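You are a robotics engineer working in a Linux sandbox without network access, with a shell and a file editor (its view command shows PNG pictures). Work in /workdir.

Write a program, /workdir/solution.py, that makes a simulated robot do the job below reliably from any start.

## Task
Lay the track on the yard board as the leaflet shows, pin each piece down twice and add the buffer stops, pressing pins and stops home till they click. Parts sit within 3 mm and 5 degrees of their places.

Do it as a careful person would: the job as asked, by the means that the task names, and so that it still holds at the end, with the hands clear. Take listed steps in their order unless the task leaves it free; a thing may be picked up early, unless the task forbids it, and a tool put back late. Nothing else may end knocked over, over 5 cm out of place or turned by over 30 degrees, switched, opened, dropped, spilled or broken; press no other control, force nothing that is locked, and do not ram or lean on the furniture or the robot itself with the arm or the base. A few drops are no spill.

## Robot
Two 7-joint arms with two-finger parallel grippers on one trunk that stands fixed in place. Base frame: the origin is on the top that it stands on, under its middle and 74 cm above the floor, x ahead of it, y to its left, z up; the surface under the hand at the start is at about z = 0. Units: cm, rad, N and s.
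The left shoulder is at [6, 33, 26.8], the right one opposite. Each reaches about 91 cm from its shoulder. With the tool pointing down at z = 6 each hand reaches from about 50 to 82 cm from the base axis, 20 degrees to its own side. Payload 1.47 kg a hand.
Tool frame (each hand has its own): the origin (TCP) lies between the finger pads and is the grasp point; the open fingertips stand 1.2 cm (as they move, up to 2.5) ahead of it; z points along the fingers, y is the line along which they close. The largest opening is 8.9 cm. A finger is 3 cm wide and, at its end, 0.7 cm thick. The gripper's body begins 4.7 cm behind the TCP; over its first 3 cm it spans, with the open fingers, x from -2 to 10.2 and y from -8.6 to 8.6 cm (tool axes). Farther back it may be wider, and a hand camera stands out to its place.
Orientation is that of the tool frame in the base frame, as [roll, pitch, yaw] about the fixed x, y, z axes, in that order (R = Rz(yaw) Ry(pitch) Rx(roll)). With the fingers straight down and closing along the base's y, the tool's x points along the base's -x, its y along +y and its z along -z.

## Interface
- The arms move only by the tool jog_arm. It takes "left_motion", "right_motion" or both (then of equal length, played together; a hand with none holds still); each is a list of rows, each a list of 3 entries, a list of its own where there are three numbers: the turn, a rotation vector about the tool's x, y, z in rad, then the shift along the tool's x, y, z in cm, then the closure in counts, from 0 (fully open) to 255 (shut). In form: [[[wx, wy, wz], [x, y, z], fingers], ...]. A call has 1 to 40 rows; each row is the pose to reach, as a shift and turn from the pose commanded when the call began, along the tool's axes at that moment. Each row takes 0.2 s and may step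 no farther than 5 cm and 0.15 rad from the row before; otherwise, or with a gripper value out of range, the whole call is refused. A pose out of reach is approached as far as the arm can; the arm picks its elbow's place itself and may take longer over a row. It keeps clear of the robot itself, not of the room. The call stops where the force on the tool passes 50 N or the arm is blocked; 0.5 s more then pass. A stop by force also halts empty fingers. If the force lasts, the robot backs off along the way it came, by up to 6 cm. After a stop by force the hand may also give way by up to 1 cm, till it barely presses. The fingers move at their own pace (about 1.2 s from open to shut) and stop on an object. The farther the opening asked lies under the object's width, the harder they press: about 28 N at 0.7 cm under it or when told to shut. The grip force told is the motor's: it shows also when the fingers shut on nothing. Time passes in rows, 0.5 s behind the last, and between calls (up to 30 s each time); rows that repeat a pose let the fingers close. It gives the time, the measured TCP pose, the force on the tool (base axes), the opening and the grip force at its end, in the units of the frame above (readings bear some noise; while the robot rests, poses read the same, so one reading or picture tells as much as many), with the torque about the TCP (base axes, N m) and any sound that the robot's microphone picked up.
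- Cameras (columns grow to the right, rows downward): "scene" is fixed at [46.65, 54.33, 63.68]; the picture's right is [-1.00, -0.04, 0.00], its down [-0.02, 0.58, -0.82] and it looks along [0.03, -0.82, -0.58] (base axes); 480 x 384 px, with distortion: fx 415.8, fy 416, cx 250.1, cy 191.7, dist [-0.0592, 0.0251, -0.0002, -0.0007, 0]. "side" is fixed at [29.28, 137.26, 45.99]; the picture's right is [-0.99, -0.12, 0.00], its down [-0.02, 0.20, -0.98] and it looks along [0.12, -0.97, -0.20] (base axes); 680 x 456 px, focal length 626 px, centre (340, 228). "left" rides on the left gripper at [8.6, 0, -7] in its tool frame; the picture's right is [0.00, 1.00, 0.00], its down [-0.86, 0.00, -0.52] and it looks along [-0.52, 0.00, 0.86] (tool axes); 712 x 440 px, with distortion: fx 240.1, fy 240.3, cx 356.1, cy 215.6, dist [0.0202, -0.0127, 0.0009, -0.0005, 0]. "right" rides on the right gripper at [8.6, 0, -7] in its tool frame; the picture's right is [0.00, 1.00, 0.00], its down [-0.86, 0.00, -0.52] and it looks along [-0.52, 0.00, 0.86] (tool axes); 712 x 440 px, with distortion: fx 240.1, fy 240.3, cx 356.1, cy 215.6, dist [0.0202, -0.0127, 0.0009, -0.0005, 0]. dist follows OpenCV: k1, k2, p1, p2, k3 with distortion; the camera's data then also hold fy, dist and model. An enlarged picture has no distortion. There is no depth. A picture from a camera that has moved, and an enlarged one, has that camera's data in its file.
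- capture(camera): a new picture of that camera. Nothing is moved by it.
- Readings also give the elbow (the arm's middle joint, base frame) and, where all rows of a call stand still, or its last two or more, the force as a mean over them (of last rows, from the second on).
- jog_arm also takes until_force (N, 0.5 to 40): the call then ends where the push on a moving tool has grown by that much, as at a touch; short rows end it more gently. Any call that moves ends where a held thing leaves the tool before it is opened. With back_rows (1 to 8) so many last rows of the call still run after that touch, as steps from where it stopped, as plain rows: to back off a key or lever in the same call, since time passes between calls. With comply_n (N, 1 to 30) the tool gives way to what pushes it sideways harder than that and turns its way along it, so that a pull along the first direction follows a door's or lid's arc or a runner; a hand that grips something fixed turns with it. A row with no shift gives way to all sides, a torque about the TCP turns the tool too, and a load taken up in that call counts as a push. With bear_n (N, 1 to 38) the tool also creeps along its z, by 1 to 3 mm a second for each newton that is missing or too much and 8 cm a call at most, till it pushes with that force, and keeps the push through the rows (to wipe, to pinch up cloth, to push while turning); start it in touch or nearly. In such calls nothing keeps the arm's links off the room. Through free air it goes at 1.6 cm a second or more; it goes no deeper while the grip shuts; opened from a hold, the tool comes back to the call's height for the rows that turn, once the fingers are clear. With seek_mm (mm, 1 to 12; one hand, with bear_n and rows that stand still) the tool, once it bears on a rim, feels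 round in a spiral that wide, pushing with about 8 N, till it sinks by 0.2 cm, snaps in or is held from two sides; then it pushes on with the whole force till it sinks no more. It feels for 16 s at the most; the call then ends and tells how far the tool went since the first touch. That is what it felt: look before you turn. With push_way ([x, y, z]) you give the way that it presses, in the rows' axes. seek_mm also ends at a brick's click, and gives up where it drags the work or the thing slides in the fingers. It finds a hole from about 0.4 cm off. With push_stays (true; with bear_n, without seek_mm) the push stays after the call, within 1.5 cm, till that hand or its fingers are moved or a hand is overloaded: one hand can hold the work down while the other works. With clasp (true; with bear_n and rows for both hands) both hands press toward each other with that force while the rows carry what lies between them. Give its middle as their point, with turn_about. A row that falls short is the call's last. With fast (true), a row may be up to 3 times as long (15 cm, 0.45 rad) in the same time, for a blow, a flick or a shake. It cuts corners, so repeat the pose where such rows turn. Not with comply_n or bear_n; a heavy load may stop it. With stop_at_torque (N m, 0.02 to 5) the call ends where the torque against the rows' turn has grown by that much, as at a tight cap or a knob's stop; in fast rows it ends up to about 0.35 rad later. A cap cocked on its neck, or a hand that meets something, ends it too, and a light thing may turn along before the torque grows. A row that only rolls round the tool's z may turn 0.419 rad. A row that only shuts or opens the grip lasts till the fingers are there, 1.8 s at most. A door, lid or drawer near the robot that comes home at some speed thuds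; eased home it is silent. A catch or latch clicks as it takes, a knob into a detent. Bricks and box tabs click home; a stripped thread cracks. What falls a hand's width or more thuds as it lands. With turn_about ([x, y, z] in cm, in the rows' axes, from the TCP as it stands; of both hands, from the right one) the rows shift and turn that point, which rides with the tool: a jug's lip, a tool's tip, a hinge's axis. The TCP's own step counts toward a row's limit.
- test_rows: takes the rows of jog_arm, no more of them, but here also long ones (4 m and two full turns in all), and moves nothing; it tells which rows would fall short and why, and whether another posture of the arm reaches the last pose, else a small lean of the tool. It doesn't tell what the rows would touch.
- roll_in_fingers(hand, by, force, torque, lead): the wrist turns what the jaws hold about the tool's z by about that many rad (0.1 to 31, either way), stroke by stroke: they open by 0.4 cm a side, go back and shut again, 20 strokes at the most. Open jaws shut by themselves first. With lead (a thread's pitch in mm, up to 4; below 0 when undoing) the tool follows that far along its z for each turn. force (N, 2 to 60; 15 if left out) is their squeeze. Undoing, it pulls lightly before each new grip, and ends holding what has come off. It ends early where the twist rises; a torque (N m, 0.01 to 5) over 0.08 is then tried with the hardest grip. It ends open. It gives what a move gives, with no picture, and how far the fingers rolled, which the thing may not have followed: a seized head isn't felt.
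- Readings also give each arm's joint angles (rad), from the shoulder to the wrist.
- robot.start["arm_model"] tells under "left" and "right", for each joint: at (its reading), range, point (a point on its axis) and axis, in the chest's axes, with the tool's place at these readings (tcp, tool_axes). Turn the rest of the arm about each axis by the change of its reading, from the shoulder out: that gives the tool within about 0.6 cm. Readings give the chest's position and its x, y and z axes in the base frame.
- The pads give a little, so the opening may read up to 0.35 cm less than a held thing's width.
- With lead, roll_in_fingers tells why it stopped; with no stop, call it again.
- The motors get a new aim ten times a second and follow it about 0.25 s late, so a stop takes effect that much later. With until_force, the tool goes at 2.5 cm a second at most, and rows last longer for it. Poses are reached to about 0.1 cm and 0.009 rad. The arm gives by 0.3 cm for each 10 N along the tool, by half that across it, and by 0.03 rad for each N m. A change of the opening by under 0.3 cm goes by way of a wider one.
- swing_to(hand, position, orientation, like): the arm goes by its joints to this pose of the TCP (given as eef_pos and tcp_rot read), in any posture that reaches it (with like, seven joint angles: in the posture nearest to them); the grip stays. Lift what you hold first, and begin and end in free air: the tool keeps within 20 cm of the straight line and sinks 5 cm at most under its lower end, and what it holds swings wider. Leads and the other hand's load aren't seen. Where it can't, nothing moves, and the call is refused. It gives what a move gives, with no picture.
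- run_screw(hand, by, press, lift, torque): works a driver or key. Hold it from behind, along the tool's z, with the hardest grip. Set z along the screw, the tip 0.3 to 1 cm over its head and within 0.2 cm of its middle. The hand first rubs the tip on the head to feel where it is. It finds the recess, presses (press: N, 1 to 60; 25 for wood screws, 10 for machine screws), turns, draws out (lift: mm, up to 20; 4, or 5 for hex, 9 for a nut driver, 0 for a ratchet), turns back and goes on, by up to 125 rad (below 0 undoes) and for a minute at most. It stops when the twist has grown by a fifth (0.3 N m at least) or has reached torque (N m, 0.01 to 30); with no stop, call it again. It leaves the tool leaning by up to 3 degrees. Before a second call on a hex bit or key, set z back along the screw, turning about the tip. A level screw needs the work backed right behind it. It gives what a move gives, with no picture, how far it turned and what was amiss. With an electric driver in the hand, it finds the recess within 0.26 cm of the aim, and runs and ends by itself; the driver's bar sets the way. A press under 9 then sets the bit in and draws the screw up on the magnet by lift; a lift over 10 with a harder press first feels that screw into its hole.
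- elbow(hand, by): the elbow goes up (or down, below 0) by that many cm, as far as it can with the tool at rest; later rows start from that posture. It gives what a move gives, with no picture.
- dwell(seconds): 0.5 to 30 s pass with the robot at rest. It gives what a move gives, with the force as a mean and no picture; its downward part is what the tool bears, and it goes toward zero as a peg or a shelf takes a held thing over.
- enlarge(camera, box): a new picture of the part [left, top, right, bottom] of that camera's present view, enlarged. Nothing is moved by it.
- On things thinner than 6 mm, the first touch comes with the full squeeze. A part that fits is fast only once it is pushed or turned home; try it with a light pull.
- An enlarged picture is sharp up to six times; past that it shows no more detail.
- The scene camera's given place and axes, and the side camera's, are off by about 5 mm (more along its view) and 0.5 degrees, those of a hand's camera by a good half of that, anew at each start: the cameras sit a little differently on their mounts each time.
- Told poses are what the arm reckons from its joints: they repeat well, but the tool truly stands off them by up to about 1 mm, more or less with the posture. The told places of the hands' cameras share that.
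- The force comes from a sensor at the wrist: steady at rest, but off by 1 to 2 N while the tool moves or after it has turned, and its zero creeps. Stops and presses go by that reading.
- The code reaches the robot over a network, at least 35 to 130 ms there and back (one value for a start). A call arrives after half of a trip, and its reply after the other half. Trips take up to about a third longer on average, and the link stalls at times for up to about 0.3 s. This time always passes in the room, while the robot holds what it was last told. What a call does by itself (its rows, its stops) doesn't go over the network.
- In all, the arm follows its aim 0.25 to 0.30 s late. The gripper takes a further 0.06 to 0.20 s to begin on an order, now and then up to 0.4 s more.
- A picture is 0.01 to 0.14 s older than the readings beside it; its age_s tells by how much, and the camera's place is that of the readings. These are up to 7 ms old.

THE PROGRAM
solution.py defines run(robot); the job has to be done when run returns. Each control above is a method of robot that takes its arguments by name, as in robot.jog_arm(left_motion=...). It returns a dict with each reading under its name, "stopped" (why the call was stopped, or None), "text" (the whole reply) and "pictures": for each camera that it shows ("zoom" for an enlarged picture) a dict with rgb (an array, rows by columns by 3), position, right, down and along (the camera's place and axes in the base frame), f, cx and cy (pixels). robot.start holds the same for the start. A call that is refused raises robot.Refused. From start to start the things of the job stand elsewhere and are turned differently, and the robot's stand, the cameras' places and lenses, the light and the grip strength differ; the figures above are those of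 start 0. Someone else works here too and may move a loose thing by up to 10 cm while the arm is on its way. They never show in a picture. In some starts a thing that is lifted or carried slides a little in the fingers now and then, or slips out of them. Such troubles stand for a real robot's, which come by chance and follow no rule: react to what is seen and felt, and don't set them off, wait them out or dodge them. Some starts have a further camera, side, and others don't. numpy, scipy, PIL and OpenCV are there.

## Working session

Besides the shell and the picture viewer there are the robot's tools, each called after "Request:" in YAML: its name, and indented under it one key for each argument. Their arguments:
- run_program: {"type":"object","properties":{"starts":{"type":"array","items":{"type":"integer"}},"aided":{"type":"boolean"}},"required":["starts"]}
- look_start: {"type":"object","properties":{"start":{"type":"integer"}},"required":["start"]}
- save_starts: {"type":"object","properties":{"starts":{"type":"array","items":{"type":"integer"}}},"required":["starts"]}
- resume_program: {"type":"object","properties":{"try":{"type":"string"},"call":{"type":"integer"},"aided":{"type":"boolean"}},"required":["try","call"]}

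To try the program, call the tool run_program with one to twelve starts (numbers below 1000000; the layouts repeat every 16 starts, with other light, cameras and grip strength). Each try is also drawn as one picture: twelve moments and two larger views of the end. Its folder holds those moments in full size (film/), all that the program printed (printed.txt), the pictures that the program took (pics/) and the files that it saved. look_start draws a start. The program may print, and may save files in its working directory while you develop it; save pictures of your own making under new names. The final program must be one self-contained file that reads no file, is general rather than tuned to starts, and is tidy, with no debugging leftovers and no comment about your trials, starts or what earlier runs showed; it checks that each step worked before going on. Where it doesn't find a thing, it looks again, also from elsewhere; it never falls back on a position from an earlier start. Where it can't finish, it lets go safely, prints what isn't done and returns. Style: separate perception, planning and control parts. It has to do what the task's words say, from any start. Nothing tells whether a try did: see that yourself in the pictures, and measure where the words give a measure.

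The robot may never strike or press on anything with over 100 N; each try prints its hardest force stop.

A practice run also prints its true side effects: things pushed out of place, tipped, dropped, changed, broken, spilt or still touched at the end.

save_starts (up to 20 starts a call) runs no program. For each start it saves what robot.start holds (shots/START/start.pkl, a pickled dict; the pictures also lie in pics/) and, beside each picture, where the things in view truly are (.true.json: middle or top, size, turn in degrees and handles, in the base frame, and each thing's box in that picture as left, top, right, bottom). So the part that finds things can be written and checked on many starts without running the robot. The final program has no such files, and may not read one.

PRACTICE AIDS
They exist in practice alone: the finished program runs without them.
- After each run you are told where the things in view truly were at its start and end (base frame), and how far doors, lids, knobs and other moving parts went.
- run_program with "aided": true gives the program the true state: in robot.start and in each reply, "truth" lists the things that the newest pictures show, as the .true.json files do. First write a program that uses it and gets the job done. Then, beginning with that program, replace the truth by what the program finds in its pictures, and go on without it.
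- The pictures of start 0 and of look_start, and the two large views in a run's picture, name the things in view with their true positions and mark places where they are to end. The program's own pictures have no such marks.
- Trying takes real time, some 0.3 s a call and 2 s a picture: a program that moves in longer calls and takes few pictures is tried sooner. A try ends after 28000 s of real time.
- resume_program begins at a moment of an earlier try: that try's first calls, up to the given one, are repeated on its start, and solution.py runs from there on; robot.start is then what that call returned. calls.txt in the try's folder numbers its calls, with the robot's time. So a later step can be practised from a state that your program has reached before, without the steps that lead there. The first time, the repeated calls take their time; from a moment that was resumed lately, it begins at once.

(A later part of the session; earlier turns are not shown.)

```bash
cd /workdir && cat src/b_parts.py src/c3_track.py src/c5_scene.py
```

```text
# ======================================================================================
# The shapes of the gripper and of the kit
# ======================================================================================

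FULL_OPENING, FINGER_HALF = 8.9, 1.6
CAMERA_PLACE = np.array([8.625, 0, -7])
TOLD_MOUNT = pose(CAMERA_PLACE, axes_from((-0.518, 0, 0.8554), EY))


def fingertip(opening):
    """How far the fingertips stand ahead of the TCP; the fingers swing on 5.5 cm links."""
    return float(np.sqrt(5.5 ** 2 - (opening / 2 - 0.9) ** 2) - 3.0)


# The board's frame lies on the table under its middle, x toward the buffer stops.
BOARD_TOP = 2.1
BOARD_HALF = np.array([28.5, 8.0])
CURVE_RADIUS, CURVE_ANGLE = 43.8, 22.5 * DEG
PIECE_LENGTH = CURVE_RADIUS * np.sin(CURVE_ANGLE)
ROAD_OFFSET = CURVE_RADIUS * (1 - np.cos(CURVE_ANGLE))
TRACK_START = -26.2
TRACK_WIDTH, RAILS_WIDTH, TRACK_HEIGHT, RING_HEIGHT = 3.3, 1.9, 1.1, 0.85
RING_SHARES = np.array([2.5, 14.5]) / 17
SOCKETS = np.array([[26.2, ROAD_OFFSET, BOARD_TOP], [26.2, -ROAD_OFFSET, BOARD_TOP]])


def road(bend, shares, offset=0.0):
    """Points beside the middle line of a road that starts along x and bends left (1), right (-1) or not."""
    shares = np.asarray(shares, float)
    if not bend:
        return np.stack([PIECE_LENGTH * shares, offset + 0 * shares, 0 * shares], axis=-1)
    angle, radius = CURVE_ANGLE * shares, CURVE_RADIUS - bend * offset
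    return np.stack([radius * np.sin(angle), bend * (CURVE_RADIUS - radius * np.cos(angle)), 0 * angle], axis=-1)


# A piece's frame lies on its underside where its roads start; the rings sit on the first road.
ROADS = {"straight": (0,), "curve": (-1,), "point": (0, 1)}


def rings_of(kind):
    return road(ROADS[kind][0], RING_SHARES) + RING_HEIGHT * EZ


LAYOUT = [("point", flat_pose(TRACK_START, -ROAD_OFFSET, BOARD_TOP, 0)),
          ("straight", flat_pose(TRACK_START + PIECE_LENGTH, -ROAD_OFFSET, BOARD_TOP, 0)),
          ("straight", flat_pose(TRACK_START + 2 * PIECE_LENGTH, -ROAD_OFFSET, BOARD_TOP, 0)),
          ("curve", flat_pose(TRACK_START + PIECE_LENGTH, 0, BOARD_TOP, CURVE_ANGLE)),
          ("straight", flat_pose(TRACK_START + 2 * PIECE_LENGTH, ROAD_OFFSET, BOARD_TOP, 0))]
HOLES = np.vstack([apply(place, rings_of(kind) * LEVEL) for kind, place in LAYOUT])


# A pin's frame lies in the middle of its head, z toward the needle. Profiles are (z, radius).
HEAD_HALF, HEAD_RADIUS, NEEDLE_END = 0.85, 0.6, 2.35
HEAD_GRIP = 0.48  # how far down the head the fingertips may reach without meeting the rails
HEAD_PROFILES = [[(-0.85, 0.54), (-0.81, 0.595), (-0.62, 0.595), (-0.51, 0.43)], [(-0.7, 0.43), (0.7, 0.43)],
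                 [(0.49, 0.43), (0.67, 0.595), (0.82, 0.595), (0.85, 0.54)]]


def turned_solid(profile):
    return np.array([radius * heading(angle) + z * EZ for z, radius in profile for angle in compass(28)])


HEAD_SOLIDS = [turned_solid(profile) for profile in HEAD_PROFILES]
HEAD_FACE = turned_solid([(HEAD_HALF, 0.54)])


def pin_pose(centre, axis):
    return pose(centre, axes_from(axis, EZ if abs(unit(axis)[2]) < 0.9 else EX))


# A buffer stop's frame lies under its peg, x away from the red beam.
PEG_LENGTH, STOP_WIDTH = 0.6, 3.2
BEAM_MIDDLE = np.array([-1.275, 0, 2.6])
BEAM = BEAM_MIDDLE + corners((-0.25, -1.6, -0.25), (0.25, 1.6, 0.25))
STOP_BODY = corners((-1.15, -1.57, PEG_LENGTH), (1.15, 1.57, 2.33))
STOP_BALLAST = np.array([(-0.7, -1.41, 2.35), (0.98, -1.41, 2.35), (0.98, 1.41, 2.35), (-0.7, 1.41, 2.35)])

# The frame of the tray with the cork block lies on the table under the block's middle.
TRAY_TOP, BATTEN_TOP, CORK_TOP = 0.6, 1.3, 2.4
CORK_HALF = np.array([8.8, 3.3])
CORK_HOLES = np.array([(x, y, CORK_TOP) for x in np.arange(-2, 3) * 3.7 for y in (-1.8, 1.8)])
TRAY_BLOCKS = ([((-29.0, -10.2, 0), (10.0, 3.8, TRAY_TOP)), ((*-CORK_HALF, 0), (*CORK_HALF, CORK_TOP))]
               + [((x - 0.3, -8.9, 0), (x + 0.3, -5.8, 1.2)) for x in (-4.8, -3.1, 3.2, 4.9)]
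               + [((x - 0.4, -8.2, 0), (x + 0.4, 1.8, BATTEN_TOP)) for x in (-25.3, -14.25)])
# What lies under a straight or a curve as it comes: its share of a tray, and two battens.
BED_BLOCKS = ([((-9.7, -3.5, 0), (9.7, 3.5, TRAY_TOP))]
              + [((x - 0.4, -3.5, 0), (x + 0.4, 3.5, BATTEN_TOP)) for x in (-5.5, 5.5)])


def road_blocks(bend):
    middles = road(bend, np.arange(1, 8, 2) / 8)
    half = np.array([PIECE_LENGTH / 8 + 0.1 * abs(bend), TRACK_WIDTH / 2, 0])
    return [Box(flat_pose(*middle, bend * CURVE_ANGLE * (2 * k + 1) / 8), -half, half + TRACK_HEIGHT * EZ)
            for k, middle in enumerate(middles)]


BLOCKS = {kind: [box for bend in bends for box in road_blocks(bend)] for kind, bends in ROADS.items()}
BLOCKS["pin"] = [Box(pose(), (-HEAD_RADIUS, -HEAD_RADIUS, -HEAD_HALF), (HEAD_RADIUS, HEAD_RADIUS, HEAD_HALF)),
                 Box(pose(), (-0.1, -0.1, HEAD_HALF), (0.1, 0.1, NEEDLE_END))]
BLOCKS["stop"] = [Box(pose(), (-1.5, -1.6, PEG_LENGTH), (1.2, 1.6, 2.85)), Box(pose(), (-0.5, -0.7, 0), (0.5, 0.7, 0.6))]
MIDDLES = {"pin": np.zeros(3), "stop": 2 * EZ, **{kind: rings_of(kind).mean(axis=0) for kind in ROADS}}


class Part:
    """A track piece, a pin or a stop, with its pose."""

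    def __init__(self, kind, frame):
        self.kind, self.frame = kind, frame
        self.middle = apply(frame, MIDDLES[kind])

    def moved(self, change):
        return Part(self.kind, change @ self.frame)

    def boxes(self):
        return [Box(self.frame @ box.frame, -box.half, box.half) for box in BLOCKS[self.kind]]

    def corners(self):
        return np.vstack([box.corners() for box in self.boxes()])


# The leaflet's steps in their order, each as the part in its place on the board.
PIECES = [Part(kind, place) for kind, place in LAYOUT]
PINS = [Part("pin", pin_pose(hole + (RING_HEIGHT + HEAD_HALF) * EZ, -EZ)) for hole in HOLES]
STOPS = [Part("stop", pose(socket - PEG_LENGTH * EZ)) for socket in SOCKETS]
STEPS = PIECES[:1] + PINS[:2] + PIECES[1:] + PINS[2:] + STOPS


def pins_of(piece):
    first = 2 * PIECES.index(piece)
    return PINS[first:first + 2]


def disc(radius, cell, inner=-1.0):
    reach = int(np.ceil(radius / cell)) + 1
    distance = np.hypot(*np.mgrid[-reach:reach + 1, -reach:reach + 1]) * cell
    weights = np.clip((radius - distance) / cell + 0.5, 0, 1) * np.clip((distance - inner) / cell + 0.5, 0, 1)
    return np.float32(weights / weights.sum())


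def ring_scores(blue, cell):
    """High where a white ring on a dark ground is centred."""
    ring = np.min([cv2.filter2D(blue, -1, part) for part in quarters(disc(0.25, cell, 0.1))], axis=0)
    ground = cv2.filter2D(blue, -1, disc(0.56, cell, 0.38))
    return (ring - ground) / (ring + ground + 40)


def quarters(kernel):
    half = len(kernel) // 2
    y, x = np.mgrid[-half:half + 1, -half:half + 1]
    parts = [kernel * (x * np.cos(a) + y * np.sin(a) >= 0.6 * np.hypot(x, y)) for a in np.arange(8) * 45 * DEG]
    return [np.float32(part / part.sum()) for part in parts]


def find_ring(view, guess, reach):
    """The middle of the white ring near the guess, on its level, or None."""
    cell = 0.03
    blue, places = patch(view, view.rgb[..., 2], guess, reach + 0.6, cell)
    place, score = peak_place(np.where(norm(places - guess) < reach, ring_scores(blue, cell), -1), places)
    if score < 0.15:
        return None
    sharp = cv2.filter2D(blue, -1, disc(0.27, cell, 0.1)) - cv2.filter2D(blue, -1, disc(0.36, cell, 0.27))
    return peak_place(np.where(norm(places - place) < 0.12, sharp, -255), places)[0]


def flat_fit(model, seen, z):
    """The level pose at height z that lays the model's points on the seen ones."""
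    a, b = (np.asarray(points)[:, :2] @ (1, 1j) for points in (model, seen))
    spin = np.exp(1j * np.angle(np.sum((b - b.mean()) * np.conj(a - a.mean()))))
    origin = b.mean() - spin * a.mean()
    return flat_pose(origin.real, origin.imag, z, np.angle(spin))


def ring_candidates(view, centre, radius):
    cell = max(0.06, 0.8 / view.scale(centre))
    blue, places = patch(view, view.rgb[..., 2], centre * LEVEL + 2.4 * EZ, radius, cell)
    scores = ring_scores(blue, cell)
    peaks = places[(scores == ndimage.maximum_filter(scores, int(1 / cell))) & (scores > 0.13)]
    return view.project(peaks[in_sight(view, peaks, 3)])


def find_rings(views, centre, radius):
    rings = []
    for pixels in itertools.product(*(ring_candidates(view, centre, radius) for view in views)):
        point, miss = triangulate(views, pixels)
        if miss < 0.3 and 0.2 < point[2] < 5.5:
            seen = [find_ring(view, point, 0.3) for view in views]
            if all(place is not None for place in seen):
                rings.append(triangulate(views, [view.project(place) for view, place in zip(views, seen)])[0])
    return rings


def rail_contrast(view, frame, bend, shares):
    """How much brighter than their surroundings the rails of that road show."""
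    offsets = np.arange(-14, 15) * 0.025
    points = np.array([[road(bend, shares, side + offset) for offset in offsets] for side in (-0.86, 0.86)])
    strips = np.log(sample(view.gray, view.project(apply(frame, points + TRACK_HEIGHT * EZ))) + 10)
    ridges = strips[:, 10:-10] - np.maximum(strips[:, :-20], strips[:, 20:])
    return float(np.clip(ridges, -0.3, 0.6).mean(axis=(0, 2)).max())


def piece_pose(kind, rings):
    """The pose of a piece whose rings are at these two places, if it does not lean sideways."""
    def between(first, second):
        along = unit(second - first)
        return pose((first + second) / 2, axes_from(EZ - along[2] * along, along))

    return between(*rings) @ inv(between(*rings_of(kind)))


def find_pieces(views, centre, radius):
    """The track pieces whose rings both show within that radius, told apart by their rails."""
    def rails(frame, bend, start):
        return np.mean([rail_contrast(view, frame, bend, np.linspace(start, 0.97, 80)) for view in views])

    guesses = []
    for rings in itertools.permutations(find_rings(views, centre, radius), 2):
        for kind, bends in ROADS.items():
            if abs(norm(rings[1] - rings[0]) - norm(np.diff(rings_of(kind), axis=0)[0])) < 0.3:
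                frame = piece_pose(kind, rings)
                main = rails(frame, bends[0], 0.03)
                branch = sum(rails(frame, bend, 0.65) - 0.5 * main for bend in bends[1:])
                if main + branch > 0.36:
                    guesses.append((main + branch, Part(kind, frame), np.array(rings)))
    pieces, used = [], np.full((1, 3), np.inf)
    for _, piece, rings in sorted(guesses, key=lambda guess: -guess[0]):
        if norm(rings[:, None] - used).min() > 1:
            pieces.append(piece)
            used = np.vstack([used, rings])
    return pieces


def shows(view, part, least=0.5, screens=()):
    """Whether the view shows the part in that pose, as far as the fingers and the screens (boxes) let it."""
    if part.kind in ROADS:
        rings = apply(part.frame, rings_of(part.kind))
        return all(find_ring(view, ring, 0.45) is not None for ring in rings[in_sight(view, rings, 12)])
    if part.kind == "pin":
        points = apply(part.frame, turned_solid([(z, 0.38) for z in np.linspace(-0.75, 0.75, 7)]))
    else:
        points = apply(part.frame, BEAM_MIDDLE + grid_points((0.2, 1.5), 0.1) + 0.2 * EZ)
    lines = points[:, None] + np.linspace(0.6, 4, 18)[:, None] * unit(view.eye - part.middle)
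    points = points[in_sight(view, points, 2) & (distance_to(screens, lines).min(axis=1) > 0.1)]
    return len(points) < 12 or sample(np.float32(red_mask(view, 0.12)), view.project(points)).mean() >= least


def pin_slide(view, pin):
    """How far the lower rim of a pin between the fingers shows from where it should, in cm."""
    toward_eye = unit(np.cross(np.cross(pin[:3, 2], view.eye - pin[:3, 3]), pin[:3, 2]))
    rim = apply(pin, 0.82 * EZ) + HEAD_RADIUS * toward_eye
    sideways = np.cross(pin[:3, 2], toward_eye)
    steps = np.arange(-60, 121) * 0.01
    line = rim + np.outer(steps, np.cross(unit(view.eye - rim), sideways))
    pixels = view.project(line + np.linspace(-0.2, 0.2, 9)[:, None, None] * sideways)
    red = sample(np.float32(red_mask(view)), pixels).mean(axis=0) > 0.4
    return steps[np.cumsum(red - 0.4).argmax()]


def find_held_pin(views, guess):
    """The pose of a pin that the other hand holds out, near the guess."""
    outlines = [max(red_patches(view, guess.middle), key=lambda outline: red_match(outline, guess), default=None)
                for view in views]
    if None not in outlines:
        pin = Part("pin", fit_pin(outlines, guess.frame)[0])
        near = norm(pin.middle - guess.middle) < 1.2 and angle_between(pin.frame[:3, 2], guess.frame[:3, 2]) < 15 * DEG
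        if near and min(red_match(outline, pin) for outline in outlines) > 0.6:
            return pin
    raise Trouble("the pin does not sit well in the fingers")


def find_held_piece(views, guess):
    """The pose of a piece held level, from a view of each ring: the near one places it, the far one turns it."""
    rings = apply(guess.frame, rings_of(guess.kind))
    seen = [find_ring(view, ring, 1.1) for view, ring in zip(views, rings)]
    if any(place is None for place in seen):
        raise Trouble(f"the {guess.kind} has slid in the fingers")
    near, far = np.argsort(norm(rings - views[0].eye))
    seen[far] = seen[near] + unit(seen[far] - seen[near]) * norm(rings[1] - rings[0])
    return guess.moved(flat_fit(rings, seen, 0))


def ring_error(piece, goal):
    """How far the piece's rings are from their places; heights are seen less well and count half."""
    rings, places = (apply(part.frame, rings_of(goal.kind)) for part in (piece, goal))
    orders = (1, -1) if goal.kind == "straight" else (1,)
    return min(norm((rings[::order] - places) * (1, 1, 0.5)).max() for order in orders)


def find_in_both(views, finder, guess):
    """A mark near the guess, where the rays to it from both views meet, or None."""
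    seen = [finder(view, guess, 0.8) for view in views]
    if any(place is None for place in seen) or norm(seen[0] - seen[1]) > 0.25:
        return None
    return triangulate(views, [view.project(place) for view, place in zip(views, seen)])[0]


def settled(part):
    """The part set level on the nearest of the kit's surfaces, if it was seen nearly so."""
    def nearest(height, levels, within):
        level = min(levels, key=lambda level: abs(level - height))
        return level if abs(level - height) < within else height

    frame, levels = part.frame.copy(), (0, TRAY_TOP, BOARD_TOP, CORK_TOP)
    if part.kind == "pin":
        if abs(frame[2, 2]) < 0.1:
            frame = pin_pose(frame[:3, 3], frame[:3, 2] * LEVEL)
            frame[2, 3] = nearest(frame[2, 3] - HEAD_RADIUS, levels, 0.25) + HEAD_RADIUS
        elif abs(frame[2, 2]) > np.cos(4 * DEG):
            frame = pin_pose(frame[:3, 3], frame[2, 2] * EZ)
    elif frame[2, 2] > np.cos(1.5 * DEG):
        height = nearest(part.middle[2] - MIDDLES[part.kind][2], (0, TRAY_TOP, BATTEN_TOP, BOARD_TOP), 0.3)
        frame = flat_pose(*frame[:2, 3], height, bearing(frame[:3, 0]))
    return Part(part.kind, frame)


class Scene:
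    """What is known of the things on the table."""

    def __init__(self):
        self.board, self.bench, self.tray = None, None, None
        self.loose, self.doubts, self.beds = [], [], []
        self.done, self.measured = [], {}

    def open_steps(self):
        return [step for step in STEPS if step not in self.done]

    def small_parts(self):
        """The loose pins and stops, but for pins that stick in the cork."""
        return [part for part in self.loose if part.kind not in ROADS and not self.in_cork(part)]

    def note_beds(self):
        """Take the place of the tray of straights and curves from the pieces that lie on it."""
        self.beds = [flat_pose(*part.middle[:2], 0, bearing(apply(part.frame, rings_of(part.kind)[1]) - part.middle))
                     for part in self.loose if part.kind in ("straight", "curve") and abs(part.frame[2, 3] - BATTEN_TOP) < 0.4]

    def goal(self, step):
        """The part of that step in its place: as measured from close by, or else by the board's pose."""
        return step.moved(self.measured.get(step, self.board))

    def fixtures(self):
        boxes = [Box(self.board, (*-BOARD_HALF, 0), (*BOARD_HALF, BOARD_TOP))]
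        boxes += [Box(bed, low, high) for bed in self.beds for low, high in BED_BLOCKS]
        return boxes + [Box(self.tray, low, high) for low, high in TRAY_BLOCKS if self.tray is not None]

    def boxes(self, without=None):
        parts = [part for part in self.loose if part is not without] + [self.goal(step) for step in self.done]
        return self.fixtures() + [box for part in parts for box in part.boxes()]

    def is_pinned(self, piece):
        return any(pin in self.done for pin in pins_of(piece))

    def forget(self, part):
        self.loose = [other for other in self.loose if other is not part]

    def loosen(self, hand_place):
        """Count the pins and stops under a hand at that place as standing loose in their holes."""
        for step in [step for step in self.done if step not in PIECES and hand_place[2] < 12]:
            if norm((self.goal(step).middle - hand_place)[:2]) < 7.5:
                self.done.remove(step)
                self.loose.append(self.goal(step))

    def standing_in(self, goal):
        """The loose pin or stop that stands in that place already, if there is one."""
        axes, within = ([2], 25 * DEG) if goal.kind == "pin" else ([0, 2], 8 * DEG)
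        return next((part for part in self.small_parts()
                     if part.kind == goal.kind and norm((part.middle - goal.middle)[:2]) < 0.4
                     and all(angle_between(part.frame[:3, k], goal.frame[:3, k]) < within for k in axes)), None)

    def follow(self, expected, seen):
        """The loose board creeps as it is pressed: move it as little as brings a mark on it to where that was seen."""
        arm, error = (expected - self.board[:3, 3]) * LEVEL, (seen - expected) * LEVEL
        spin = np.cross(arm, error) / (arm @ arm + BOARD_HALF @ BOARD_HALF / 3)
        change = pose(expected + error) @ turn(spin) @ pose(-expected)
        self.board = change @ self.board
        self.measured = {step: change @ board for step, board in self.measured.items()}

    def in_cork(self, part):
        """Whether it is a pin that stands at the height of the cork and near it, for the tray may have shifted."""
        def over(frame, half):
            return frame is not None and np.all(np.abs(apply(inv(frame), part.middle)[:2]) < half)

        upright = part.kind == "pin" and abs(part.frame[2, 2]) > 0.9 and part.middle[2] > CORK_TOP
        return upright and over(self.tray, CORK_HALF + 4) and not over(self.board, BOARD_HALF)

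    def needle_sorted(self, part):
        """An upright pin points down only over a hole, and no needle reaches under the table."""
        if part.kind != "pin":
            return part
        if abs(part.frame[2, 2]) > 0.9:
            over_hole = self.in_cork(part) or norm((apply(self.board, HOLES) - part.middle)[:, :2]).min() < 1
            wrong = over_hole == (part.frame[2, 2] > 0)
        else:
            wrong = apply(part.frame, NEEDLE_END * EZ)[2] < -0.4
        return Part("pin", pin_pose(part.middle, -part.frame[:3, 2])) if wrong else part

    def update(self, views, centre, radius):
        """Take in what two views show round that centre, and return the loose parts seen there."""
        def covered(part):
            size = {"pin": 1.1, "stop": 2.0}.get(part.kind, 0.8)
            middles = apply(part.frame, rings_of(part.kind)) if part.kind in ROADS else [part.middle]
            points = np.array([middle + size * heading(angle) for middle in middles for angle in compass(6)])
            return (norm(part.middle - centre) < 1.25 * radius and (part.kind not in ROADS or radius > 8)
                    and all(in_sight(view, points, 2).all() for view in views))

        def among(part, others):
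            return any(other.kind == part.kind and norm(other.middle - part.middle) < 1 for other in others)

        seen, doubts = find_red_parts(views, centre)
        if radius > 8:
            seen += find_pieces(views, centre, radius + 8)
        if radius > 12:
            tray = find_cork(views, centre, radius, self.bench)
            self.tray = self.tray if tray is None else tray
        for step in list(self.done):
            goal = self.goal(step)
            is_fast = self.is_pinned(step) if step in PIECES else among(goal, seen)
            if covered(goal) and not is_fast and not any(shows(view, goal) for view in views):
                self.done.remove(step)
        fitted = [self.goal(step) for step in self.done]
        seen = [settled(self.needle_sorted(part)) for part in seen if covered(part) and not among(part, fitted)]
        self.loose = [part for part in self.loose if not covered(part) and not among(part, seen)] + seen
        self.doubts = [point for point in self.doubts if norm(point - centre) > 0.8 * radius]
        self.doubts += [point for point in doubts if covered(Part("pin", pose(point)))
                        and all(norm(point - part.middle) > 1.6 for part in fitted)]
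        return seen
```

```bash
cd /workdir && cat src/e0_hand.py src/e2_handle.py
```

```text
# ======================================================================================
# Control
# ======================================================================================

class Link:
    """The line to the robot. It keeps the newest readings, counts clicks and notes where the hands were at a pop."""

    def __init__(self, robot):
        self.robot = robot
        self.readings = dict(robot.start)
        self.clicks, self.pops = 0, []

    def call(self, name, **arguments):
        try:
            reply = getattr(self.robot, name)(**arguments)
        except self.robot.Refused as refusal:
            raise Refusal(f"{name} was refused: {refusal}") from None
        self.readings.update(reply)
        heard = " ".join(line for line in reply["text"].splitlines() if line.startswith("heard"))
        self.clicks += "snap" in heard or "click" in heard
        if "pop" in heard:
            self.pops += [np.array(self.readings[f"{side}_eef_pos"]) for side in ("left", "right")]
        return reply


class Hand:
    """One arm with its gripper and its camera."""

    def __init__(self, link, side):
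        start = link.robot.start
        self.link, self.side, self.other = link, side, None
        self.load, self.held_width = None, 0.0
        self.planner = Planner(ArmModel(start, side))
        self.lens = View(start["pictures"][side])
        self.mount, self.reading_offsets = TOLD_MOUNT, []
        self.aim = self.tool
        self.asked_opening = self.opening

    def reading(self, name):
        return np.array(self.link.readings[f"{self.side}_{name}"], float)

    @property
    def tool(self):
        return pose(self.reading("eef_pos"), Rotation.from_euler("xyz", self.reading("tcp_rot")).as_matrix())

    @property
    def posture(self):
        return self.reading("joint angles")

    @property
    def opening(self):
        return float(self.reading("grip_width"))

    @property
    def force(self):
        return self.reading("force")

    @property
    def is_free(self):
        return self.load is None

    def spheres(self):
        centres, radii = arm_spheres(self.planner.model, self.posture, self.opening)
        return centres[0], radii

    def look(self, point=None, radius=None):
        """A view with the arm at rest: the whole picture, or enlarged to show that radius round a point."""
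        for _ in range(3):
            before, picture = self.tool, self.picture(point, radius)
            self.refresh_pose(camera_frame(picture) @ inv(TOLD_MOUNT))
            if pose_gap(before, self.tool)[0] < 0.15:
                break
        return View(picture, self.tool, self.mount, self.opening)

    def picture(self, point, radius):
        if point is None:
            return self.link.call("capture", camera=self.side)["pictures"][self.side]
        lens = self.lens
        lens.frame = self.tool @ self.mount
        size = np.array([lens.width, lens.height])
        half = size * np.clip(radius * lens.scale(point) / lens.height, 1 / 12, 0.49)
        middle = np.clip(lens.project(point), half, size - half)
        box = [int(round(edge)) for edge in (*(middle - half), *(middle + half))]
        return self.link.call("enlarge", camera=self.side, box=box)["pictures"]["zoom"]

    def refresh_pose(self, told):
        """Take the tool's pose from a picture's data, which are newer than the readings but have their own zero."""
        self.reading_offsets.append(self.tool[:3, 3] - told[:3, 3])
        self.link.readings[f"{self.side}_eef_pos"] = told[:3, 3] + np.median(self.reading_offsets, axis=0)
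        self.link.readings[f"{self.side}_tcp_rot"] = Rotation.from_matrix(told[:3, :3]).as_euler("xyz")

    def move(self, *targets, step=3.0, wait=0, **options):
        """Go through the poses in straight lines, step cm a row, and stand still for wait more rows."""
        counts = int(round(255 * np.clip(1 - self.asked_opening / FULL_OPENING, 0, 1)))
        rows, last = [], self.aim
        for target in targets or [self.aim]:
            length, angle = pose_gap(last, target)
            count = int(max(1, np.ceil(length / step), np.ceil(angle / 0.12)))
            change = inv(last) @ target
            for share in np.arange(1, count + 1) / count:
                row = inv(self.aim) @ last @ pose(share * change[:3, 3], rot(share * rotvec(change[:3, :3])))
                rows.append([rotvec(row[:3, :3]).tolist(), row[:3, 3].tolist(), counts])
            last = target
        reply = self.link.call("jog_arm", **{self.side + "_motion": rows + rows[-1:] * wait}, **options)
        fell_short = "out of reach" in reply["text"]
        self.aim = self.tool if reply["stopped"] or fell_short else last
        self.check_grip()
        if fell_short or (reply["stopped"] and not options):
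            raise Trouble(f"the {self.side} hand did not get there: {reply['stopped'] or 'out of reach'}")
        return reply

    def grip(self, opening):
        self.asked_opening = opening
        self.move(wait=1)
        return self.opening

    def settle(self, *targets):
        """Go through the poses, and at the last take out what the joints' play leaves over."""
        if pose_gap(self.aim, targets[-1])[0] > 0.01:
            self.move(*targets)
        points = [fingertip(self.opening) * EZ] if self.load is None else self.load.corners()
        for _ in range(2):
            error = inv(self.tool) @ targets[-1]
            if norm((apply(error, points) - points) * (1, 1, 0.5)).max() < 0.07:
                break
            self.move(self.aim @ nudge(0.8 * np.r_[error[:3, 3], rotvec(error[:3, :3])]))

    def shift(self, *offsets, **options):
        """Move by these offsets from the present aim, one after the other."""
        return self.move(*(pose(offset) @ self.aim for offset in offsets), **options)

    def lower(self, depth, step=0.2, force=4.0):
        """Go down that far or until the hand meets something, and tell whether it did."""
        return bool(self.shift(-depth * EZ, step=max(step, depth / 38), until_force=force)["stopped"])

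    def press(self, force):
        """Push straight down until that force is met, then let up; tell how far the tool sank."""
        top = self.tool[2, 3]
        self.shift((1.5 + force / 6) * self.planner.model.pressing_way(self.posture), step=0.25, until_force=force)
        return top - self.tool[2, 3]

    def bear_down(self, force):
        """From a touch, aim so much deeper that the yielding arm keeps pressing with about that force."""
        way, wanted = self.planner.model.pressing_way(self.posture), self.force[2] + force
        for _ in range(3):
            self.shift(way * min((wanted - self.force[2]) / 20, 1.0), step=0.25, wait=2)

    def ease(self, slack):
        """Give way to the force beyond that reading but for a light push down, so as not to pull at a seated part."""
        self.shift(0.025 * np.clip(self.force - slack, -8, 8) - 0.14 * EZ)

    def rise(self):
        """Go straight up until the fingers and what they hold are over everything on the table."""
        height = CARRY_HEIGHT - lowest_point(self.aim, self.opening, self.load)
        if height > 0.2:
            self.shift(min(height, 1.5) * EZ / 2, min(height, 1.5) * EZ, height * EZ, step=1.6)

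    def check_grip(self):
        """Make sure that the fingers still hold their load."""
        if self.load is not None and self.opening < max(0.5 * self.held_width, self.held_width - 0.95):
            lost, self.load = self.load.moved(self.tool), None
            with contextlib.suppress(Trouble):
                self.grip(self.held_width + 1.5)
            raise Trouble(f"the {self.side} hand lost the {lost.kind}", lost.middle)

    def take(self, part, grasp):
        """Shut the fingers on a part, which they centre between them; its pose is then kept in the tool frame."""
        width = self.grip(0)
        if abs(width - grasp.width) > (0.55 * grasp.width if grasp.name in ("needle", "move") else 0.45):
            self.grip(max(grasp.opening, width + 0.5))
            raise Trouble(f"the {self.side} hand missed the {part.kind}")
        error = inv(self.tool) @ grasp.tool
        kept = nudge(np.r_[error[:3, 3] * (1, 0, grasp.name != "rails"), rotvec(error[:3, :3]) * EY])
        self.load, self.held_width = part.moved(kept @ inv(grasp.tool)), width

    def let_go(self, room=1.2):
        """Open the fingers, and return the part as it was left."""
        part, self.load = self.load.moved(self.tool), None
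        self.grip(self.opening + room)
        return part

    def strains(self, chains, opening=None):
        """How hard each chain of poses is for the arm; infinite where it cannot follow it."""
        strains = np.full(len(chains), np.inf)
        for strain, number, _ in self.planner.options(chains, self.posture, opening or self.opening)[::-1]:
            strains[number] = strain
        return strains

    def efforts(self, grasps, relief):
        """What each grasp would cost this hand in all; infinite where it has no room or no reach."""
        efforts = np.array([grasp.cost + tightness(grasp, relief) for grasp in grasps], float)
        fit = np.flatnonzero(np.isfinite(efforts))
        if len(fit):
            efforts[fit] += self.strains([approach(grasps[k].tool, grasps[k].opening) for k in fit], grasps[0].opening)
        return efforts

    def travel(self, chains, costs=None, may_ask_room=True):
        """Swing to the first pose of the best of these chains of poses, and return that chain's number."""
        options = self.planner.options(chains, self.posture, self.opening)
        if costs is not None:
            options = sorted((one for one in options if np.isfinite(costs[one[1]])), key=lambda one: one[0] + costs[one[1]])
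        for tries in (2, 12):
            for _, number, goal in options[:tries]:
                if self.planner.clearance(goal, self.opening, self.other.spheres())[0] > 0.3 and self.get_to(goal):
                    return number
            if options and may_ask_room and self.other.is_free:
                self.other.make_room()
        raise Trouble(f"the {self.side} arm finds no clear way")

    def get_to(self, goal):
        """Swing to that posture, planning anew wherever the arm ends a leg in another posture than was asked.

        Tells whether it got there.
        """
        load, route = None if self.load is None else self.load.corners(), []
        try:
            for _ in range(10):
                route = route or self.planner.route(self.posture, goal, self.opening, self.other.spheres(), load)
                if not route:
                    break
                self.swing(route[0])
                if len(route) == 1:
                    return True
                route = route[1:] if np.abs(self.posture - route[0]).max() < 0.08 else []
        except Refusal:
            self.planner.refused.append(goal)
        return False

    def make_room(self):
        """Get out of the other arm's way; if that one shuts this one in, it goes to its own side first."""
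        try:
            self.go_aside()
        except Trouble:
            self.other.go_aside()
            self.go_aside()

    def go_aside(self):
        place = self.planner.model.shoulder * LEVEL + ((32, 2, 20) if self.side == "left" else (48, -14, 20))
        if norm(self.tool[:3, 3] - place) > 1:
            self.travel([[pose(place, pointing_down(yaw))] for yaw in compass(8)], may_ask_room=False)

    def claim(self, point, radius):
        """Have the other arm leave the space over that spot."""
        centres, radii = self.other.spheres()
        if self.other.is_free and (norm((centres - point)[:, :2]) - radii)[4:].min() < radius:
            self.other.make_room()

    def swing(self, posture):
        target = self.planner.model.forward(posture)[0][0]
        reply = self.link.call("swing_to", hand=self.side, position=target[:3, 3].tolist(), like=posture.tolist(),
                               orientation=Rotation.from_matrix(target[:3, :3]).as_euler("xyz").tolist())
        self.aim = self.tool if reply["stopped"] else target
        self.check_grip()
        if reply["stopped"]:
            raise Trouble(f"the {self.side} arm's swing ended early: {reply['stopped']}")


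CORK_PULL = 12
Way = collections.namedtuple("Way", "cost part hand grasps efforts")


class Handler:
    """Picks up loose parts, passes them from hand to hand and sets them down."""

    def __init__(self, scout):
        self.scout, self.scene, self.left, self.right = scout, scout.scene, scout.left, scout.right
        self.pinning_hand = self.right
        self.tried, self.used_spots = [], []

    def relief(self, without=None):
        return Relief(self.scene.bench, self.scene.boxes(without))

    def failures(self, part):
        """The grasps that have failed where this part lies; None stands for a time when there was none to try."""
        return [grasp for place, grasp in self.tried if norm(place - part.middle) < 1.5]

    def plan(self, part, grasps, hands, goal=None):
        """The cheapest way for one of the hands to take the part, and to bring it to the goal if there is one."""
        relief, failures, ways = self.relief(part), self.failures(part), []
        for hand in hands:
            efforts = hand.efforts(grasps, relief) + [6 * sum(alike(grasp, one) for one in failures) for grasp in grasps]
            if goal is not None:
                efforts += np.min([hand.efforts([grasp._replace(tool=place @ inv(part.frame) @ grasp.tool, cost=0,
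                                                                opening=grasp.width + 0.7) for grasp in grasps], relief)
                                   for place in places_of(goal)], axis=0)
            best = [k for k in np.argsort(efforts)[:24] if np.isfinite(efforts[k])]
            ways.append(Way(efforts.min(initial=np.inf), part, hand, [grasps[k] for k in best], efforts[best]))
        return min(ways, key=lambda way: way.cost)

    def pick(self, way):
        """Go to a part, take it by the best grasp that the arm finds a way to, and lift it."""
        hand, part = way.hand, way.part
        self.tried.append((part.middle, way.grasps[0]))
        hand.claim(part.middle, 14)
        grasp = way.grasps[hand.travel([approach(grasp.tool, grasp.opening) for grasp in way.grasps], way.efforts)]
        self.tried.pop()
        self.reach(hand, part, grasp)
        hand.take(part, grasp)
        self.scene.forget(part)
        inward = way_inward(part, self.scene.bench, self.relief()) if part.kind == "pin" else []
        if inward:
            hand.shift(*inward, step=1.6)
        hand.rise()
        self.tried = [(place, tried) for place, tried in self.tried if norm(place - part.middle) >= 1.5]

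    def reach(self, hand, part, grasp):
        """From straight over the grasp, bring the open fingers down round the part; at rails, till they touch."""
        is_first_try = not self.failures(part)
        self.tried.append((part.middle, grasp))
        hand.asked_opening = grasp.opening
        depth = max(part.corners()[:, 2].max() + 0.4 - lowest_point(grasp.tool, grasp.opening), 0.5)
        if hand.lower(hand.aim[2, 3] - grasp.tool[2, 3] - depth, step=0.5, force=6):
            raise Trouble(f"something is in the way over the {part.kind}", part.middle)
        hand.settle(raised(grasp.tool, depth))
        view = hand.look(part.middle, 12 if part.kind in ROADS else 3.5)
        if not shows(view, part, 0.5 if is_first_try else 0.15, self.scene.boxes(part)):
            raise Trouble(f"the {part.kind} has been moved", part.middle)
        if hand.lower(depth + 0.6 * (grasp.name == "rails")):
            hand.shift(0.06 * EZ)
            if hand.tool[2, 3] > grasp.tool[2, 3] + 0.35:
                raise Trouble(f"the fingers do not get down round the {part.kind}", part.middle)

    def setting_choices(self, hand):
        """Tool poses at which to set the load down, with costs: a track piece near its place, others on a free spot."""
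        scene, relief, load = self.scene, self.relief(), hand.load
        if load.kind in ROADS:
            goal = scene.goal(next(step for step in scene.open_steps() if step.kind == load.kind))
            return [pose(1.5 * goal.frame[:3, 0]) @ place @ inv(load.frame) for place in places_of(goal)], None
        shoulders = [one.planner.model.shoulder for one in (self.left, self.right)]
        spots = free_spots(scene, relief, 3.8, shoulders) or free_spots(scene, relief, 2.6, shoulders)
        tools, costs = setting_poses(load, hand.opening, spots, relief)
        parts = [load.moved(tool) for tool in tools]
        costs = np.add(costs, [3 * sum(norm(part.middle - spot) < 2 for spot in self.used_spots[-3:]) for part in parts])
        if load.kind == "pin":
            grasps = [needle_grasps(lying(part))[0] for part in parts]
            costs += np.minimum(self.pinning_hand.other.strains([approach(one.tool, one.opening) for one in grasps]), 20)
        return tools, costs

    def put_down(self, hand):
        tools, costs = self.setting_choices(hand)
        tool = tools[hand.travel([approach(tool, hand.opening, hand.load) for tool in tools], costs)]
        if not hand.lower(hand.aim[2, 3] - tool[2, 3] - 1, step=0.4):
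            hand.lower(1.05, step=0.12, force=3)
        part = hand.let_go()
        self.scene.loose.append(lying(part) if part.kind == "pin" else part)
        self.used_spots.append(part.middle)
        hand.rise()

    def move_aside(self, part, may_clear=True):
        """Bring a small part to a free spot. If it is hemmed in, move a neighbour of it instead, or push it clear."""
        grasps = head_grasps(part, self.relief(part)) if part.kind == "pin" else stop_grasps(part)
        way = self.plan(part, grasps, [self.left, self.right])
        if way.grasps and len(self.failures(part)) % 4 < 3:
            self.pick(way)
            self.put_down(way.hand)
        elif may_clear and neighbours(part, self.scene.small_parts(), 3.5):
            self.clear_round(part, 3.5)
        else:
            self.push_clear(part)

    def push_clear(self, part):
        chains, costs = pushing_chains(part, self.scene.bench, self.relief(part))
        costs += [2 * sum(norm(chain[1][:3, 3] - spot) < 0.05 for spot in self.used_spots) for chain in chains]
        self.tried.append((part.middle, None))
        if not chains:
            raise Trouble(f"the fingers find no room at the {part.kind}")
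        hand = min((self.left, self.right), key=lambda one: np.min(one.strains(chains) + costs))
        hand.claim(part.middle, 14)
        hand.grip(0)
        over, start, end = chains[hand.travel(chains, costs)]
        self.used_spots.append(start[:3, 3])
        if not hand.lower(over[2, 3] - start[2, 3], step=0.25, force=3) or hand.tool[2, 3] < start[2, 3] + 0.2:
            stroke = end[:3, 3] - start[:3, 3]
            hand.shift(stroke, step=0.25, until_force=3)
            hand.shift(-0.3 * unit(stroke))
        hand.rise()
        self.scout.survey(part.middle)

    def clear_round(self, part, gap):
        """Move aside one of the small parts that lie within that gap of this one."""
        near = neighbours(part, self.scene.small_parts(), gap)
        blocker = min(near, key=lambda other: len(self.failures(other)), default=None)
        if blocker is None:
            self.tried.append((part.middle, None))
            raise Trouble(f"no hand can get at the {part.kind}")
        self.move_aside(self.scout.inspect(blocker), may_clear=False)

    def plan_pin(self, pin):
        """The way to take a pin without setting it down again; it has no grasps if there is none."""
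        if self.scene.in_cork(pin):
            return Way(26 + 3 * len(self.failures(pin)), pin, self.right, [], [])
        if top_grasps(pin):
            way = self.plan(pin, top_grasps(pin), [self.pinning_hand])
        else:
            way = self.plan(pin, needle_grasps(pin), [self.pinning_hand.other])
        return way if way.cost < 13 else way._replace(cost=20 + 3 * len(self.failures(pin)), grasps=[])

    def fetch_pin(self, pins, hand):
        """Work toward having one of the pins in that hand, needle down; an awkward one is first laid out."""
        self.pinning_hand = hand
        easiest = min(map(self.plan_pin, pins), key=lambda way: way.cost)
        way = self.plan_pin(self.scout.inspect(easiest.part, easiest.hand))
        if self.scene.in_cork(way.part):
            self.pull_from_cork(way.part)
        elif not way.grasps:
            self.move_aside(way.part)
        else:
            self.pick(way)
            if way.hand is not hand:
                self.hand_over(way.hand, hand)

    def hand_over(self, giver, taker):
        """Pass the pin that one hand holds by its needle to the other, which takes it by its head."""
        offers, costs = offering_poses(giver.load, self.scene.bench, giver.side)
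        taker.asked_opening = 2 * HEAD_RADIUS + 1.6
        costs = costs + taker.strains([taking_poses(offer @ giver.load.frame, offer) for offer in offers])
        giver.travel([[offer] for offer in offers], costs)
        pin = giver.load.moved(giver.tool)
        poses = taking_poses(pin.frame, giver.tool)
        taker.travel([poses])
        first_view = taker.look(pin.middle, 3)
        taker.move(poses[1], step=4.5)
        pin = find_held_pin([first_view, taker.look(pin.middle, 3)], pin)
        way_in, tool = taking_poses(pin.frame, giver.tool)[2:]
        try:
            taker.settle(backed(way_in, 2), way_in)
            if taker.shift(tool[:3, 3] - way_in[:3, 3], step=0.35, until_force=4)["stopped"]:
                raise Trouble(f"the {taker.side} hand meets something as it takes the pin")
            taker.take(pin, Grasp("top", tool, 2 * HEAD_RADIUS, taker.asked_opening, 0))
            giver.let_go(1.8)
        finally:
            taker.move(backed(taker.aim, 5), step=1.5)
        giver.make_room()

    def pull_from_cork(self, pin):
        """Draw a pin out of the cork with the right hand while the left one holds the tray down, and lay it out."""
        left, right = self.left, self.right
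        self.scout.survey(self.scene.tray[:3, 3])
        pin = self.scout.inspect(pin)
        way = self.plan(pin, top_grasps(pin, min(pin.middle[2] - CORK_TOP - 0.15, 2.0)), [right])
        holds, costs = holding_poses(self.scene, self.relief(), pin)
        self.tried.append((pin.middle, None))
        if not way.grasps or not holds:
            return self.clear_round(pin, 8)
        chains = [[backed(raised(hold, 2), 7), raised(hold, 2), hold] for hold in holds]
        clashes = np.array([[0 if hands_fit(hold, grasp) else np.inf for hold in holds] for grasp in way.grasps])
        left.make_room()
        left.grip(0)
        right.grip(way.grasps[0].opening)
        best = right.travel([approach(grasp.tool, grasp.opening) for grasp in way.grasps],
                            way.efforts + (clashes + costs + left.strains(chains)).min(axis=1))
        chain = chains[left.travel(chains, costs + clashes[best], may_ask_room=False)]
        try:
            left.move(chain[1], step=1.5)
            if not left.lower(2.6) or left.tool[2, 3] > chain[2][2, 3] + 0.5:
                raise Trouble("the left hand does not find the tray", pin.middle)
            left.bear_down(26)
            self.reach(right, pin, way.grasps[best])
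            self.tug(right, pin, way.grasps[best])
        finally:
            left.move(chain[1], chain[0], step=1.5)
        left.make_room()
        self.put_down(right)
        self.scout.survey(self.scene.tray[:3, 3])

    def tug(self, hand, pin, grasp):
        """Ease a pin out by a light, lasting pull. It creeps in the fingers too, so they take a new hold now and then."""
        low = hand.aim
        for _ in range(6):
            slack, pull = hand.force[2], 0
            hand.take(pin, grasp)
            for _ in range(24):
                hand.shift(min((CORK_PULL - pull) / 25, 0.35) * EZ, step=0.1, wait=30 if pull > 2.5 else 2)
                pull, risen = slack - hand.force[2], hand.tool[2, 3] - low[2, 3]
                if risen > 2.6 and pull < 2.5:
                    self.scene.forget(pin)
                    return hand.rise()
                if risen > 1.1 and pull > 2.5:
                    break
            hand.shift(-pull / 25 * EZ, step=0.1)
            hand.let_go()
            hand.move(low, step=0.6, until_force=6)
        raise Trouble("the pin does not come out of the cork", pin.middle)
```

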